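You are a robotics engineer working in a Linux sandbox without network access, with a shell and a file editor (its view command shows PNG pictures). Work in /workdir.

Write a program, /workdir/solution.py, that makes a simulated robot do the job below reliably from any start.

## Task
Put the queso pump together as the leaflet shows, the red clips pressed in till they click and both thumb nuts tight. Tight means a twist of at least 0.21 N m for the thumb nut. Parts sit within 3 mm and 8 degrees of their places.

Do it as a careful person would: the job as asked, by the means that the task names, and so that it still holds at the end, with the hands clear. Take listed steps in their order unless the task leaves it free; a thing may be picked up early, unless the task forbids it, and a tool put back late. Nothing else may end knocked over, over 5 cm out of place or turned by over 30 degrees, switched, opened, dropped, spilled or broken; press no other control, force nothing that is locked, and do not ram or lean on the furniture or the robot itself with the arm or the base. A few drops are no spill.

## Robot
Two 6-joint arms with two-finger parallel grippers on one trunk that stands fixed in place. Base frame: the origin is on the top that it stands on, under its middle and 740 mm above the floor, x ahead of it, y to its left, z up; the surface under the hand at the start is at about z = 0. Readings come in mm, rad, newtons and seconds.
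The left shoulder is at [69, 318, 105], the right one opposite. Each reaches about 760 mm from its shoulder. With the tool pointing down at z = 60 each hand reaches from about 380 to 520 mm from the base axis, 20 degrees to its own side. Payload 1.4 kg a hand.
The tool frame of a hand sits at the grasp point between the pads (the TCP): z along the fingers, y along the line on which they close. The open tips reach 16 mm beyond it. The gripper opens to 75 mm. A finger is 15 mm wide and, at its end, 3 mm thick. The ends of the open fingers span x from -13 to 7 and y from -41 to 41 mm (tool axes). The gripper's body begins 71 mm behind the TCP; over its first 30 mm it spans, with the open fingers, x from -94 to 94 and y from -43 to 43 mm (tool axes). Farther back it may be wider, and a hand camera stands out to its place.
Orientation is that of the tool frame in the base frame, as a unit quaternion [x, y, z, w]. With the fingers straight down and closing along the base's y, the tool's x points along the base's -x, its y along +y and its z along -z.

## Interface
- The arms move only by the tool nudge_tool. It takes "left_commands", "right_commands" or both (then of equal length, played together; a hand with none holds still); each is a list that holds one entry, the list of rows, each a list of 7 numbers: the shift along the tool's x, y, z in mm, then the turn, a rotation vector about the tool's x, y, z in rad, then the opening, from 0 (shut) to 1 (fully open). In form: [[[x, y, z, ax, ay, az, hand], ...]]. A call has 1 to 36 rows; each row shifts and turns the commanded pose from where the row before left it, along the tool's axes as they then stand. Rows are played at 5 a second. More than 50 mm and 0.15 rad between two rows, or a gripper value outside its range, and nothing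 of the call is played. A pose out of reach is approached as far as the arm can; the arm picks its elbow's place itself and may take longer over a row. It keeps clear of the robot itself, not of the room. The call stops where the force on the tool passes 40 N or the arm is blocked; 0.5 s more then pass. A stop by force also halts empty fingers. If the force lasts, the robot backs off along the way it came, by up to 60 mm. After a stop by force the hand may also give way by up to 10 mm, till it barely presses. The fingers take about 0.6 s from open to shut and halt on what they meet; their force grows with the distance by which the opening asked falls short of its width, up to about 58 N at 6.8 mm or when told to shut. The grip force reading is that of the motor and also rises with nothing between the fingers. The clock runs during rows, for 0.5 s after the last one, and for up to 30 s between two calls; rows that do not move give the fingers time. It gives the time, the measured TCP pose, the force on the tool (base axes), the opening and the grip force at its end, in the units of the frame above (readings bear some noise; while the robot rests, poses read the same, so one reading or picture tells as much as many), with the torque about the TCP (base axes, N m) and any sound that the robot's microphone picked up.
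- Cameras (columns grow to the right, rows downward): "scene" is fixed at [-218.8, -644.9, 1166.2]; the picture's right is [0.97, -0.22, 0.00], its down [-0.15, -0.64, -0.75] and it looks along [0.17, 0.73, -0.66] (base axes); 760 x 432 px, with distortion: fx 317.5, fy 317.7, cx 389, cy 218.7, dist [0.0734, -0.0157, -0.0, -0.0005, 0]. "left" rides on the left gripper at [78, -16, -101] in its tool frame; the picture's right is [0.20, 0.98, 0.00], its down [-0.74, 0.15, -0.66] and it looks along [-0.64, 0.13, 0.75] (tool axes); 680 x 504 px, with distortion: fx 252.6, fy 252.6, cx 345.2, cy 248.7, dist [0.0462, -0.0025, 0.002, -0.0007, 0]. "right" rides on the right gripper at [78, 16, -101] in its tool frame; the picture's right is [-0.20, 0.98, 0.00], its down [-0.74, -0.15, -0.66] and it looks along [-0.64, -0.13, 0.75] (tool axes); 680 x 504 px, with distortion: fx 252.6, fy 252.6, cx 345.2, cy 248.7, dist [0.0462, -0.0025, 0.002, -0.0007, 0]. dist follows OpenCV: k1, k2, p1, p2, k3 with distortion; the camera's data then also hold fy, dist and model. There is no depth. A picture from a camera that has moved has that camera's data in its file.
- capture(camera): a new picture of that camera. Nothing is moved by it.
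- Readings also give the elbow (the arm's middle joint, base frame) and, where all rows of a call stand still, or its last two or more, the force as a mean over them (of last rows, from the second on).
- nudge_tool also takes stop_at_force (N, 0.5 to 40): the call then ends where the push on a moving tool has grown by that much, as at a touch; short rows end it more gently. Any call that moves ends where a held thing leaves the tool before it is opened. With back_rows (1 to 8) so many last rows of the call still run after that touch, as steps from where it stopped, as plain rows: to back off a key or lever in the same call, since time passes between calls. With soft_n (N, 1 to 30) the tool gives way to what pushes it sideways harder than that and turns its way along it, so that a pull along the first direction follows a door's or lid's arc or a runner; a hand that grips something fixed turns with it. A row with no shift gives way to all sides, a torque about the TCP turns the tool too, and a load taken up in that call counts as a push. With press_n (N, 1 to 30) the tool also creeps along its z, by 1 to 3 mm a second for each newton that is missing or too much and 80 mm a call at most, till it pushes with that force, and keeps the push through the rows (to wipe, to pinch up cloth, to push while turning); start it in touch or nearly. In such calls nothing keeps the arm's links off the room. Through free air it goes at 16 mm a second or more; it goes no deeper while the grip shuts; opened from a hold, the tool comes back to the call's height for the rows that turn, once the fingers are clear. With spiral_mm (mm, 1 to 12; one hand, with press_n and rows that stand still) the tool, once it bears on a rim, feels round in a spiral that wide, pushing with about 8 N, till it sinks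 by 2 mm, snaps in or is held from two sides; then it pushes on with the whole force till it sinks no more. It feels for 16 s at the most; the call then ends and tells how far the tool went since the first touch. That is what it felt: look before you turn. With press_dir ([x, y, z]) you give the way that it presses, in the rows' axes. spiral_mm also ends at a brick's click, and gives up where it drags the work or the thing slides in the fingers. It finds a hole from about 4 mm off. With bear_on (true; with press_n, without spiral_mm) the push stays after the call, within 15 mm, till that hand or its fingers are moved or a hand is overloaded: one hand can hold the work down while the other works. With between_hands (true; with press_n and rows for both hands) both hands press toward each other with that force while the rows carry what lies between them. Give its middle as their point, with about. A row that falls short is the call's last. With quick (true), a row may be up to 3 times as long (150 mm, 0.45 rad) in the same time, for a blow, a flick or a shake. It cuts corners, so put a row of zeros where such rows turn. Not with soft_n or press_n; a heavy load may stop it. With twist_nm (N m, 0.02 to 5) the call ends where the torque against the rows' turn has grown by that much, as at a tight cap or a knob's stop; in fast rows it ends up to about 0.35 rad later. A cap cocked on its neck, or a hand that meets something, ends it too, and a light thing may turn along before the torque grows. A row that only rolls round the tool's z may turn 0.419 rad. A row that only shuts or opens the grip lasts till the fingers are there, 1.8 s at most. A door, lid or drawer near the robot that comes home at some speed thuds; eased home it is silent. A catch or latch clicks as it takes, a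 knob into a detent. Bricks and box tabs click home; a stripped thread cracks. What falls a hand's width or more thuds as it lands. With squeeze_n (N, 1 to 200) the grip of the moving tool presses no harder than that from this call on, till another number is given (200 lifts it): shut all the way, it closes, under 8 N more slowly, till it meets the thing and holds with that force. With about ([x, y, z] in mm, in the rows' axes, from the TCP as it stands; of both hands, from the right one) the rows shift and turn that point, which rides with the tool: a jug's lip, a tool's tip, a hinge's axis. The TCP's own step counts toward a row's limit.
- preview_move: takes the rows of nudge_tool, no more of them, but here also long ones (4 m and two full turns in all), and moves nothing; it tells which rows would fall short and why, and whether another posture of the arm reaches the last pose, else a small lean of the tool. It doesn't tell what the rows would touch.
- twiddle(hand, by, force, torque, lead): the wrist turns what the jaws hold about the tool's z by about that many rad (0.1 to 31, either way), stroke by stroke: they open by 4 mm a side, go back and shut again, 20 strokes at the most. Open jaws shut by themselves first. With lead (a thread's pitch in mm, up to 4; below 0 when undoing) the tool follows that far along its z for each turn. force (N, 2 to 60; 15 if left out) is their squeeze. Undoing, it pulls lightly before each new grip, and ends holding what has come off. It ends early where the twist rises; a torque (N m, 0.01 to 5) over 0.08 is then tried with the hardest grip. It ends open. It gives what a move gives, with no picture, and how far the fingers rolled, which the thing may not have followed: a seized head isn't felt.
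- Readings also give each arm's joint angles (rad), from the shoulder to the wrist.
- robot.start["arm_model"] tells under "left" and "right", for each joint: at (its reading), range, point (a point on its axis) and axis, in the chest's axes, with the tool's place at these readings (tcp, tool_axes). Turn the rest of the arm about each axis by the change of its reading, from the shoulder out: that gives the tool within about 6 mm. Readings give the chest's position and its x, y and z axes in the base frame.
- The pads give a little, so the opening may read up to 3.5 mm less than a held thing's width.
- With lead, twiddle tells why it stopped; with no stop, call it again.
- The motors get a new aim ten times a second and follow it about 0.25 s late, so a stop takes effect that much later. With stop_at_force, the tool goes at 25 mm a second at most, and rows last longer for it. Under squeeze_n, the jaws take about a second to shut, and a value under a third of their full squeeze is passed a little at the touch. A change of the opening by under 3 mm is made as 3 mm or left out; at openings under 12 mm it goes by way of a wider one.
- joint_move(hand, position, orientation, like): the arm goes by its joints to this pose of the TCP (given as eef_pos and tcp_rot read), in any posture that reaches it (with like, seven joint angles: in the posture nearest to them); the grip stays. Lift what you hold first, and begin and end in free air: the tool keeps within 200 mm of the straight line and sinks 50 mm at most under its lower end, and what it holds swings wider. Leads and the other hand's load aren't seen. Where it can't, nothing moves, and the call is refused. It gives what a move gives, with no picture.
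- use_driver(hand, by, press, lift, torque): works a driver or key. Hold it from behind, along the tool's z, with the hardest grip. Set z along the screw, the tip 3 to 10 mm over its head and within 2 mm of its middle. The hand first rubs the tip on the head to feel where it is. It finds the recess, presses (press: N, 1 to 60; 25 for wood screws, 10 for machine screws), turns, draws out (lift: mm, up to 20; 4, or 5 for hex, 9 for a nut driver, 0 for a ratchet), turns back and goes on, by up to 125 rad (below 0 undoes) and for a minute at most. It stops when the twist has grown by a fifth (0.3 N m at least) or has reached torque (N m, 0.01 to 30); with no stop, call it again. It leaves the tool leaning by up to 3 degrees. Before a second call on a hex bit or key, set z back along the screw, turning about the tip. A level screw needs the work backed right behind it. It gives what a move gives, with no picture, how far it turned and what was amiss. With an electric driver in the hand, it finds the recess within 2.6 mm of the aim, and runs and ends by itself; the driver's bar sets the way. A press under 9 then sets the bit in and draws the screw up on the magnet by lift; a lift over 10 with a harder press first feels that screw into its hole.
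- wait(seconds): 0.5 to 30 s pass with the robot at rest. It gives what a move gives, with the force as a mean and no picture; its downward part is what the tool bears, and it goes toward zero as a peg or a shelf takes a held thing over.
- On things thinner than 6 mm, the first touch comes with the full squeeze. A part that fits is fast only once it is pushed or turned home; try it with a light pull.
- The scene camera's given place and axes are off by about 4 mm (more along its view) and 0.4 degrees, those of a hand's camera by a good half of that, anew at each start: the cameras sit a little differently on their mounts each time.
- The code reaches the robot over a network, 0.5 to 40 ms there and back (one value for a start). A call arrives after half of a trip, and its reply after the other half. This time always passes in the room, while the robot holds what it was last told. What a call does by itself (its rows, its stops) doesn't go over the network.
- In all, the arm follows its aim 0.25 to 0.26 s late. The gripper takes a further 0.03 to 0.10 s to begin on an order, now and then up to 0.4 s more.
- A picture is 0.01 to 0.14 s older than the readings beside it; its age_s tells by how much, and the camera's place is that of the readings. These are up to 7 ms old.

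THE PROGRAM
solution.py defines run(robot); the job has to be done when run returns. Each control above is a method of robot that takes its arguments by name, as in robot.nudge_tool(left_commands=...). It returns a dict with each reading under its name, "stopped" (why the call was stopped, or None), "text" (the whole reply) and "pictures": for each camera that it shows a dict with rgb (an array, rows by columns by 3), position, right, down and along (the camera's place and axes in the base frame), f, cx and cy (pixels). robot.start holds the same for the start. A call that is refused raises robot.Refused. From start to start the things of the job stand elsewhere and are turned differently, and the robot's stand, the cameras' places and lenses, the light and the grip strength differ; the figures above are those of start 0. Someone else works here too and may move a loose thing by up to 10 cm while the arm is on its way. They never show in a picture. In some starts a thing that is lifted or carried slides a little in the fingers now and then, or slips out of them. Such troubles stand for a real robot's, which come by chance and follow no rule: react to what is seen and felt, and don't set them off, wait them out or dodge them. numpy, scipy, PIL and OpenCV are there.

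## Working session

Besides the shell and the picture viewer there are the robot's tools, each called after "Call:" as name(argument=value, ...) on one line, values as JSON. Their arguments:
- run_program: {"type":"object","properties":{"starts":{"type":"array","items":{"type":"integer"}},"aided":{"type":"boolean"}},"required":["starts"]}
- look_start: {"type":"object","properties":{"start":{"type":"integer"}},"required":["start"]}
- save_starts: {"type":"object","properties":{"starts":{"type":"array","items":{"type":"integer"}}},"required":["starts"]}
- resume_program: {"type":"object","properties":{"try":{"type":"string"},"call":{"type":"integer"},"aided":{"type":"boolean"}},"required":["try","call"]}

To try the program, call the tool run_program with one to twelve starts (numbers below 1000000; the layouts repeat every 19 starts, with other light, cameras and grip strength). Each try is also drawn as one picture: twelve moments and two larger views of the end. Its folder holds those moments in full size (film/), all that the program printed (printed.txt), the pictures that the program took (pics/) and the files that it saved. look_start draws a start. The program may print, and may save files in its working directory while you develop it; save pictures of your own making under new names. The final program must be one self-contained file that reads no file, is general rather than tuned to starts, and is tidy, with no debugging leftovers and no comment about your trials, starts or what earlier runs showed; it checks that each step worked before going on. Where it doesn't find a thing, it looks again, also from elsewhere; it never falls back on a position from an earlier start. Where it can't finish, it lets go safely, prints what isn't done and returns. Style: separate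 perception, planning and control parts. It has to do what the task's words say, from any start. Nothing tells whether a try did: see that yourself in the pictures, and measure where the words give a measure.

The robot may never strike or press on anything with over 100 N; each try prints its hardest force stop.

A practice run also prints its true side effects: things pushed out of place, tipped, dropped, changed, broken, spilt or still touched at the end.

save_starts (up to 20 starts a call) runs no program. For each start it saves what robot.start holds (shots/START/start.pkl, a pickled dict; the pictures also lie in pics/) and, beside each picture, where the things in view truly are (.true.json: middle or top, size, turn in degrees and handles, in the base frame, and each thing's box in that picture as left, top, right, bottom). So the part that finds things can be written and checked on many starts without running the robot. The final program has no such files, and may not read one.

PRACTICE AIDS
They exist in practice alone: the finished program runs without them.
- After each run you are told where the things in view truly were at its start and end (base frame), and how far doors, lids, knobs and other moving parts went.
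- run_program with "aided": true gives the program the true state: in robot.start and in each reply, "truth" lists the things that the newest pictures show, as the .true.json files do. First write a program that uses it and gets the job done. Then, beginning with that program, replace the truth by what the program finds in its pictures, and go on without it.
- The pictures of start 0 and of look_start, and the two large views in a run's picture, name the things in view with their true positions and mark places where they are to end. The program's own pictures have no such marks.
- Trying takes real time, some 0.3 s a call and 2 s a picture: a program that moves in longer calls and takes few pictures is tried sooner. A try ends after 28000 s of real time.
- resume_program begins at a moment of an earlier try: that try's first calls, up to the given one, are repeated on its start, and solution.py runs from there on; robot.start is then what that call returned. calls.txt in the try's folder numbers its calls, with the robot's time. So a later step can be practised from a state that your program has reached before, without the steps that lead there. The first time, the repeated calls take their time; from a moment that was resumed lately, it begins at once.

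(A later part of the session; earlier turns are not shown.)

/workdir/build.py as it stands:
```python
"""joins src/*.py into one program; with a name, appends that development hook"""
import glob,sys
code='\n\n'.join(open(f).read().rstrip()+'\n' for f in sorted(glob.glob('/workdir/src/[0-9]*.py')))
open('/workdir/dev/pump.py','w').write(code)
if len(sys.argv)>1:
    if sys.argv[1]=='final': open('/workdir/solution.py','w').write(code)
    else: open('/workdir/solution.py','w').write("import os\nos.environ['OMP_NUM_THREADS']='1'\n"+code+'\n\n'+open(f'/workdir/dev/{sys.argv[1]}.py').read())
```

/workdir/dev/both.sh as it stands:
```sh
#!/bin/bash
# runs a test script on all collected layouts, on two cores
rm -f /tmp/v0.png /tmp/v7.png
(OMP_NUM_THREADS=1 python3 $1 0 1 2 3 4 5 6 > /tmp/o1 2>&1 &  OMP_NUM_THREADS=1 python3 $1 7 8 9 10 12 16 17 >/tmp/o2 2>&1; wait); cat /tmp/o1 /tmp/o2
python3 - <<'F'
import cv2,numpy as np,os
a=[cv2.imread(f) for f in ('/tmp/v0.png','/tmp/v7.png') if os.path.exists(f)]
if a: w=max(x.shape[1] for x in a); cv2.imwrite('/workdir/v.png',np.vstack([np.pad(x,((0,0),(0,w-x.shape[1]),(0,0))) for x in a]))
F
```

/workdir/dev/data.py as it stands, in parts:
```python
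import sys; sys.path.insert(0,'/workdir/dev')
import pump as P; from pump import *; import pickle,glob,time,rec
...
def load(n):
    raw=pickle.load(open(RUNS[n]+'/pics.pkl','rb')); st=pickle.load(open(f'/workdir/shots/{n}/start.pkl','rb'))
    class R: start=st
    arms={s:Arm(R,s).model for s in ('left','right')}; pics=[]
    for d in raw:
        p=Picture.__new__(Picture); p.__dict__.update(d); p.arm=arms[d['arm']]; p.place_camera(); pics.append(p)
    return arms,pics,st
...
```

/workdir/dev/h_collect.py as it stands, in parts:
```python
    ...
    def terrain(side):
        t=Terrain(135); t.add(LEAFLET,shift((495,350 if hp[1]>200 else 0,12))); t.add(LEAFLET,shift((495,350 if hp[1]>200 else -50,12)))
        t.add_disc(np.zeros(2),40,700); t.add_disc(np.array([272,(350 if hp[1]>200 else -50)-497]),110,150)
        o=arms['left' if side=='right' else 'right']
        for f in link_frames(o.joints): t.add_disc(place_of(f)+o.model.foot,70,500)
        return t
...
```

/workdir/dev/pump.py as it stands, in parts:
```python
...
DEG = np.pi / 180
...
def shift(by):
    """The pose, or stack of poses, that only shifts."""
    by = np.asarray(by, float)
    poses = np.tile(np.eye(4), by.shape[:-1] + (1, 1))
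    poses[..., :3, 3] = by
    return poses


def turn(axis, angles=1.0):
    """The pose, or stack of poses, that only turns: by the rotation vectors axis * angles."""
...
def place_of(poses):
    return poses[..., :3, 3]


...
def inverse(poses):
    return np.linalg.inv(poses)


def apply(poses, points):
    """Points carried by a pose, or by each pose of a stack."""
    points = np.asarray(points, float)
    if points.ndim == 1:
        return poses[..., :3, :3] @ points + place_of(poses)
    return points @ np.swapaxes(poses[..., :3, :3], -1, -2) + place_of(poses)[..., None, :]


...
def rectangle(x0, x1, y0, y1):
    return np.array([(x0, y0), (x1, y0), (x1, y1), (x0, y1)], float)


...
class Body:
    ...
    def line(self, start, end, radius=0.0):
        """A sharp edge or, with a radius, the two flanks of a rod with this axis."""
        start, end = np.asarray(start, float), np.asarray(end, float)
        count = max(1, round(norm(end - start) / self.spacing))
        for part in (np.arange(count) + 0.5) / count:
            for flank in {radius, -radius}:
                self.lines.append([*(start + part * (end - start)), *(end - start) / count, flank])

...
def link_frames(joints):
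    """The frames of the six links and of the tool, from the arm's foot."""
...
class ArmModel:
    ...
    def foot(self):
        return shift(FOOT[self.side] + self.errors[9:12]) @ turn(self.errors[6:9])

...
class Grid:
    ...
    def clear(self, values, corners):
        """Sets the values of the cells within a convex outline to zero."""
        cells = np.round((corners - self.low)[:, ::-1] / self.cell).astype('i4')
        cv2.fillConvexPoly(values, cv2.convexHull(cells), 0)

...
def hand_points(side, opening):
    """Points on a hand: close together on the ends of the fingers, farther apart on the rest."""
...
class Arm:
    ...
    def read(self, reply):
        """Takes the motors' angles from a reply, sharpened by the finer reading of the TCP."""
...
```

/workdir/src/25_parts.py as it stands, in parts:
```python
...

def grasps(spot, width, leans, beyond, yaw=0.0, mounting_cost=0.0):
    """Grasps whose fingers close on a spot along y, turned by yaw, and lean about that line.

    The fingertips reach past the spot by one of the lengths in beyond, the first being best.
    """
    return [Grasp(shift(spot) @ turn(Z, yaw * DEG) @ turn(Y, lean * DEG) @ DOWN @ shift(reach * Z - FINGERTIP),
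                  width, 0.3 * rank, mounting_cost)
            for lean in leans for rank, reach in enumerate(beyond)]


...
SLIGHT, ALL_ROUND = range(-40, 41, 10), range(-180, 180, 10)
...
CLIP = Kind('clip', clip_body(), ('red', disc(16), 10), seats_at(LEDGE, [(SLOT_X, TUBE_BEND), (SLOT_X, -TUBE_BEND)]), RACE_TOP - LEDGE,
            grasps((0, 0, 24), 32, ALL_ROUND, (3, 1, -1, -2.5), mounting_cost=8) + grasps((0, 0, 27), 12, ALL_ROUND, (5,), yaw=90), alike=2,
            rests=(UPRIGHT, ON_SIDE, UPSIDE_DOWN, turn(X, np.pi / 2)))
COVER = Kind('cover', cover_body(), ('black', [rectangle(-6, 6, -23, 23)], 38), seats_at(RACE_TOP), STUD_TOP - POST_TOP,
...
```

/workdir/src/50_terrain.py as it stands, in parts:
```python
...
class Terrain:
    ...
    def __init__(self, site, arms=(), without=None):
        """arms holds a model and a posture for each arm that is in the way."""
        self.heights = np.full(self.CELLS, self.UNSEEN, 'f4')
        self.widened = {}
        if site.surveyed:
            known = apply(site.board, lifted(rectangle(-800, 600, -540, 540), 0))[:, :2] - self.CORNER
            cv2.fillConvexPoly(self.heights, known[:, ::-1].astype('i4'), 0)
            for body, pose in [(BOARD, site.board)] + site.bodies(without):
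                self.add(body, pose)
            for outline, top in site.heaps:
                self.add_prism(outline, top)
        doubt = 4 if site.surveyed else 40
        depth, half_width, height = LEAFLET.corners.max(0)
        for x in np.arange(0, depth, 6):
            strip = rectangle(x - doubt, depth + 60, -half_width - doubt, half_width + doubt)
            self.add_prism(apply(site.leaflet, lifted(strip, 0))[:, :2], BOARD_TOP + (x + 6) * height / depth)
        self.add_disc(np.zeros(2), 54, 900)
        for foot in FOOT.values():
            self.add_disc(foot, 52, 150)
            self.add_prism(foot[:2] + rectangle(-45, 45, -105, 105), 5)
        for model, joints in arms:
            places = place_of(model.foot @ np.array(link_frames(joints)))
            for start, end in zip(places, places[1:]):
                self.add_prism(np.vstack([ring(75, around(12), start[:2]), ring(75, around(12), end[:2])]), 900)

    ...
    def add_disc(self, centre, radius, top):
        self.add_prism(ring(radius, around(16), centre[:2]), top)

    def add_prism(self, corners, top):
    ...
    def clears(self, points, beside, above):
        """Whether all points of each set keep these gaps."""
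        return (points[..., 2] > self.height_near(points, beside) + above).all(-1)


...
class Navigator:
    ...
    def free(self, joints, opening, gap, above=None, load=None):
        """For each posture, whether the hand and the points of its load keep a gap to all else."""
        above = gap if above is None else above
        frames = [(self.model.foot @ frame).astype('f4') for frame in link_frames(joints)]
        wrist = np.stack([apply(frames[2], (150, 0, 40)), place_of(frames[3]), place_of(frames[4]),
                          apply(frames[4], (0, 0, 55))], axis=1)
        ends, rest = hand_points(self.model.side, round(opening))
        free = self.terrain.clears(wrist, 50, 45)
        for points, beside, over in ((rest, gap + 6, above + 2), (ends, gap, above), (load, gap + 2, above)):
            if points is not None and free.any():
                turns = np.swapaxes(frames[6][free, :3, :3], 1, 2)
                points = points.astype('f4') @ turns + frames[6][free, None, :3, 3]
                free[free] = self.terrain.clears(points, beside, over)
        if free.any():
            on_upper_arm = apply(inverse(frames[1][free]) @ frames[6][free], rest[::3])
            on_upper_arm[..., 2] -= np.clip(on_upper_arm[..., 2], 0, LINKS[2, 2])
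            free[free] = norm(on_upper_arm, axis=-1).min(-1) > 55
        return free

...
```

```bash
cd /workdir && cat > /tmp/a.py <<'E'
import sys; sys.path.insert(0,'/workdir/dev')
from data import *
import re,collections
out=pickle.load(open('/workdir/runs/009_start0/prev.pkl','rb'))
print(collections.Counter(re.sub(r'[\d.]+','#',t)[:110] for q,t in out))
Q=np.array([q for q,t in out]); ok=np.array(['every row' in t for q,t in out]); print(ok.mean())
F=link_frames(Q); ends,rest=hand_points('left',45); cam=rest[rest[:,0]>20]; rest=rest[rest[:,0]<=20]
def dist(pts):
    w=apply(F[6],pts); base=np.hypot(np.maximum(norm(w[...,:2],axis=-1),0),np.maximum(w[...,2]-60,0)).min(1)
    u=apply(inverse(F[1])@F[6],pts); sh=np.hypot(norm(u[...,[0,2]],axis=-1),np.maximum(abs(u[...,1])-15,0)).min(1)
    u[...,2]-=np.clip(u[...,2],0,264); return np.c_[base,sh,norm(u,axis=-1).min(1)]
D=np.hstack([dist(ends),dist(rest),dist(cam)]); names=[a+b for a in('ends ','rest ','cam ') for b in('base','sh','up')]
for i,nm in enumerate(names): print(nm,'min among ok',np.sort(D[ok,i])[:5].round())
r=norm(place_of(F[6])[:,:2],axis=1); print('r ok',np.sort(r[ok])[:10].round())
thr=np.array([np.sort(D[ok,i])[0] for i in range(9)]); clear=(D>=thr).all(1); print('clear but refused',(clear&~ok).sum(),'of',clear.sum())
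for i in np.nonzero(clear&~ok)[0][:25]: print(r[i].round(),(Q[i]/DEG).round(),D[i].round(),re.findall(r'short by ([\d.]+)',out[i][1]))
E
OMP_NUM_THREADS=1 python3 /tmp/a.py
```

```text
Counter({"left hand would fall short: row # (row #: the arm would meet the robot's body; short by # mm and # rad; no cle": 266, 'every row is in reach': 152, "left hand would fall short: row # (row #: the arm would meet the robot's body; short by # mm and # rad; anothe": 2})
0.3619047619047619
ends base min among ok [58. 59. 61. 62. 64.]
ends sh min among ok [61. 65. 67. 70. 71.]
ends up min among ok [64. 67. 71. 72. 73.]
rest base min among ok [61. 67. 69. 75. 76.]
rest sh min among ok [41. 44. 48. 49. 53.]
rest up min among ok [43. 50. 52. 54. 55.]
cam base min among ok [57. 58. 60. 74. 75.]
cam sh min among ok [33. 35. 37. 40. 41.]
cam up min among ok [25. 29. 33. 37. 39.]
r ok [83. 85. 87. 88. 89. 89. 91. 91. 92. 96.]
clear but refused 57 of 209
96.0 [ 53.  25.  35.  80.  12. -37.] [ 79.  82.  85. 108.  86.  88. 147. 104.  87.] ['32.0']
119.0 [ 63.  -2.  47.  63. -11.  30.] [104.  95.  99. 107.  89.  94.  87.  37.  36.] ['10.0']
141.0 [37.  4. 43. 62. 18. -2.] [124. 124. 125. 129. 123. 123.  91.  49.  36.] ['6.0']
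115.0 [ 88.  32.  35.  77. -13. -32.] [ 84.  93.  96. 104.  93.  95. 171. 134. 109.] ['6.0']
124.0 [ 92.  24.  41.  68. -18. -27.] [ 94.  98. 102. 101.  95.  96. 152. 112.  98.] ['3.0']
87.0 [ 36.  23.  42.  72.  16. -19.] [ 68.  93.  99.  96.  94.  99. 109.  63.  41.] ['34.0']
160.0 [107.  -2.  61.  44. -41. -21.] [112. 121. 129.  94.  83.  86. 104.  63.  65.] ['12.0']
119.0 [  69.    5.   44.   76.    6. -102.] [ 89.  86.  86.  98.  80.  80. 184. 154. 160.] ['5.0']
122.0 [ 89.  28.  36.  79. -10. -54.] [ 92.  94.  99. 111.  94.  95. 187. 156. 142.] ['4.0']
110.0 [ 69.  16.  38.  80.   7. -75.] [ 81.  85.  88. 105.  85.  88. 180. 148. 144.] ['18.0']
114.0 [ 83.  19.  39.  72. -16.  -6.] [ 88. 100. 100. 104. 100. 100. 131.  84.  47.] ['7.0']
100.0 [ 62.  -1.  47.  69.   9. -49.] [ 73.  69.  69.  81.  63.  63. 129.  89.  96.] ['35.0']
118.0 [101. -10.  56.  63. -20. -39.] [ 78.  68.  76.  72.  46.  53. 127.  83.  88.] ['17.0']
93.0 [ 77. -12.  54.  63.  -7. -12.] [74. 76. 77. 77. 66. 70. 84. 35. 34.] ['34.0']
91.0 [ 55. -13.  55.  62.   8. -28.] [76. 71. 76. 78. 59. 66. 79. 34. 45.] ['35.0']
96.0 [ 72.  21.  39.  80.   6. -69.] [ 67.  77.  80.  95.  77.  80. 171. 140. 136.] ['37.0']
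108.0 [  44.   20.   39.   85.   22. -115.] [ 78.  88.  91. 102.  88.  90. 177. 158. 161.] ['22.0']
145.0 [ 88. -28.  61.  57. -40.  78.] [100.  95. 102.  82.  60.  60.  84.  66.  72.] ['6.0']
109.0 [ 88.  17.  42.  74.  -6. -56.] [ 79.  79.  84.  95.  76.  80. 167. 133. 130.] ['20.0']
90.0 [45. -4. 51. 70. -8. 70.] [ 59.  62.  65.  69.  50.  53. 129.  92.  99.] ['18.0']
90.0 [ 74.   9.  46.  75.   6. -75.] [ 60.  66.  70.  81.  63.  67. 156. 123. 126.] ['45.0']
119.0 [ 34. -30.  61.  59.  29. -59.] [82. 77. 84. 72. 47. 51. 82. 57. 62.] ['13.0']
112.0 [ 75.  17.  39.  77.   2. -65.] [ 82.  85.  89. 103.  85.  88. 177. 144. 140.] ['16.0']
118.0 [ 29. -25.  60.  63.   5.  79.] [ 77.  76.  79.  70.  52.  55. 132.  90. 100.] ['8.0']
132.0 [114. -11.  62.  54. -38. -11.] [ 84.  92. 100.  68.  57.  58.  87.  41.  41.] ['21.0']
```

```bash
cd /workdir && cat > /tmp/a.py <<'E'
import sys; sys.path.insert(0,'/workdir/dev')
from data import *
import re,collections
from scipy.optimize import differential_evolution
out=pickle.load(open('/workdir/runs/009_start0/prev.pkl','rb'))
Q=np.array([q for q,t in out]); ok=np.array(['every row' in t for q,t in out]); short=np.array([float((re.findall(r'short by ([\d.]+)',t)+[0])[0]) for q,t in out])
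F=link_frames(Q); ends,rest=hand_points('left',45); cam=rest[rest[:,0]>20][::2]; rest=rest[rest[:,0]<=20][::2]; pts=np.vstack([ends[::8],rest])
w=apply(F[6],pts).astype('f4'); u=apply(inverse(F[1])@F[6],pts).astype('f4'); uc=apply(inverse(F[1])@F[6],cam); wc=apply(F[6],cam)
def box(p,c,h): return norm(np.maximum(abs(p-np.float32(c))-np.float32(h),0),axis=-1).min(1)
def seg(p): p=p.copy(); p[...,2]-=np.clip(p[...,2],0,264); return norm(p,axis=-1).min(1)
du,dc=seg(u),seg(uc)
def margin(x):
    hx,hy,hz,m,mu,mc=x
    return np.minimum(np.minimum(box(w,(0,0,0),(hx,hy,hz))-m,du-mu),dc-mc)
def loss(x):
    g=margin(x)*np.where(ok,1,-1); return np.sum(1/(1+np.exp(np.clip(g/1.5,-30,30))))
r=differential_evolution(loss,[(0,60),(0,120),(0,120),(0,70),(20,70),(0,60)],maxiter=25,popsize=8,seed=0,polish=False); g=margin(r.x); print(r.x,r.fun,'wrong',((g>0)&~ok).sum(),((g<0)&ok).sum(),len(pts))
for i in np.nonzero((g>3)&~ok|(g<-3)&ok)[0][:20]: print(ok[i],g[i].round(),(Q[i]/DEG).round(),place_of(F[6][i]).round(),short[i],du[i].round(),dc[i].round())
E
OMP_NUM_THREADS=1 python3 /tmp/a.py
```

```text
[ 2.73 68.05 39.55 38.91 41.28 41.06] 23.527572585780376 wrong 8 10 397
True -12.0 [27. 27. 41. 73. 13. 10.] [47. 73. 23.] 0.0 83.0 29.0
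False 8.0 [  69.    5.   44.   76.    6. -102.] [ 65. 101.  17.] 5.0 80.0 160.0
False 3.0 [ 89.  28.  36.  79. -10. -54.] [ 66. 103.  27.] 4.0 95.0 142.0
True -3.0 [42. 32. 35. 76. 10. -6.] [52. 81. 19.] 0.0 106.0 44.0
False 10.0 [ 88. -28.  61.  57. -40.  78.] [ 79. 122.  26.] 6.0 65.0 72.0
True -4.0 [27. 34. 39. 75.  8. 29.] [48. 75. 16.] 0.0 83.0 62.0
False 3.0 [ 54. -44.  65.  49.  -8.  45.] [ 77. 119.  25.] 51.0 59.0 45.0
True -8.0 [52.  4. 43. 65.  0. 14.] [ 65. 101.  22.] 0.0 107.0 33.0
False 5.0 [ 75. -17.  53.  67.   1. -91.] [ 71. 110.  28.] 6.0 68.0 135.0
True -4.0 [ 79.  14.  39.  72. -22.  24.] [ 65. 100.  32.] 0.0 114.0 37.0
True -5.0 [ 65.   8.  46.  73. -16.  53.] [45. 70. 25.] 0.0 64.0 71.0
True -12.0 [55. 24. 39. 75. -6. 28.] [46. 71. 23.] 0.0 85.0 43.0
```

```bash
cd /workdir && python3 - <<'E'
s=open('/workdir/src/50_terrain.py').read()
s=s.replace('''            self.add_disc(foot, 52, 150)
            self.add_prism(foot[:2] + rectangle(-45, 45, -105, 105), 5)''','''            self.add_disc(foot, 42, 75)
            self.add_prism(foot[:2] + rectangle(-36, 36, -98, 98), 55)''')
s=s.replace("axis=-1).min(-1) > 55","axis=-1).min(-1) > 42 + gap / 2")
s=s.replace("self.terrain.clears(wrist, 50, 45)","self.terrain.clears(wrist, 42, 40)")
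open('/workdir/src/50_terrain.py','w').write(s)
s=open('/workdir/src/25_parts.py').read()
s=s.replace('''def grasps(spot, width, leans, beyond, yaw=0.0, mounting_cost=0.0):
    """Grasps whose fingers close on a spot along y, turned by yaw, and lean about that line.
''','''def grasps(spot, width, leans, beyond, yaw=0.0, mounting_cost=0.0, roll=0.0):
    """Grasps whose fingers close on a spot along y, turned by yaw and roll, and lean about that line.
''').replace("shift(spot) @ turn(Z, yaw * DEG) @ turn(Y","shift(spot) @ turn(Z, yaw * DEG) @ turn(X, roll * DEG) @ turn(Y")
s=s.replace("mounting_cost=8) + grasps((0, 0, 27), 12, ALL_ROUND, (5,), yaw=90), alike=2,","mounting_cost=8) + grasps((0, 0, 27), 12, ALL_ROUND, (5,), yaw=90)\n            + [grasp for roll in (90, -90) for grasp in grasps((0, 0, 16.5), 33, range(40, 141, 10), (3, 1, -1), roll=roll)], alike=2,")
open('/workdir/src/25_parts.py','w').write(s)
E
python3 build.py; cd dev; ./both.sh t_plan.py | sed -E 's/ [0-9][:LR][0-3]?[0-9]\/[0-3]?[0-9]\b([^>!]|$)/.\1/g; s/ [0-9][:LR][0-3]?[0-9]\/[0-3]?[0-9]\b([^>!]|$)/.\1/g'
```

```text
0 |bus. |rot. |rol... 6:40/50>:10/10 |ret. |tub. |cli 10:0/0>:40/50>:10/10 NOPICK[166. 250.  10.] |cov. |nut. 15:40/50!>:40/50>:10/10 10s
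1 |bus. |rot. |rol.... |ret. |tub. |cli 7R40/50>R10/10 11R10/20>R40/50>L10/10 |cov. |nut.. 12s
2 |bus 7:3/40>:0/0 |rot. |rol.... |ret 5:14/40 |tub 4:0/0>:0/0 |cli 10:0/0>:40/50>:0/0 10:0/0>:40/50>:0/0 |cov 4:10/10>:10/10 |nut NOPICK[133. 228.   8.] 16:0/0>:40/50>:40/50>:10/10 11s
3 |bus. |rot. |rol... 7:40/50>:10/10 |ret. |tub 4:20/20>:0/0 |cli 12:20/20!>:40/50>:10/10 10:0/0>:40/50>:0/0 |cov. |nut.. 8s
4 |bus. |rot. |rol. 6:40/50>:10/10 6:40/50>:10/10 9:10/10>:50/40>:0/0 |ret. |tub 4:20/20>:0/0 |cli 10:10/10>:40/50>:10/10 12:19/10>:40/50>:0/0 |cov. |nut 8:23/50!>:10/10 5:14/40 10s
5 |bus. |rot. |rol.... |ret. |tub 4L0/0>L0/0 |cli 7R40/50>R10/10 11R9/20>L40/50>R10/10 |cov. |nut. 11R33/50!>L10/10 12s
6 |bus. |rot. |rol.... |ret. |tub. |cli 7:40/50>:10/10 7:40/50>:10/10 |cov 4:10/10>:10/10 |nut.. 4s
7 |bus. |rot. |rol... 15L15/0>L40/50>R10/10 |ret. |tub. |cli 11R0/0>R40/50>L10/10 NOPICK[ 332. -388.   11.] |cov. |nut.. 16s
8 |bus. |rot. |rol 2:1/0!... |ret. |tub. |cli 8:40/50>:10/10. |cov. |nut.. 3s
9 |bus. |rot. |rol.... |ret. |tub. |cli 14:30/30!>:40/50>:10/10 10:0/0>:40/50>:0/0 |cov. |nut.. 6s
10 |bus. |rot. |rol.... |ret. |tub. |cli NOPICK[140. 292.   8.] 11:0/0>:40/50>:0/0 |cov. |nut.. 6s
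12 |bus. |rot. |rol... 11R20/20>R50/40>R20/20 |ret. |tub. |cli 10L0/0>L40/50>R10/10 10R10/10>L40/50>R10/10 |cov. |nut.. 16s
16 |bus. |rot. |rol.. NOPICK[ 164. -278.   10.]. |ret. |tub. |cli 12R0/0>R40/50>R0/1 12L10/10>L40/50>R10/11 |cov. |nut 7R51/40. 13s
17 |bus. |rot. |rol.... |ret. |tub. |cli 11:10/10>:40/50>:10/11 11:0/0>:40/50>:0/1 |cov. |nut.. 7s
```

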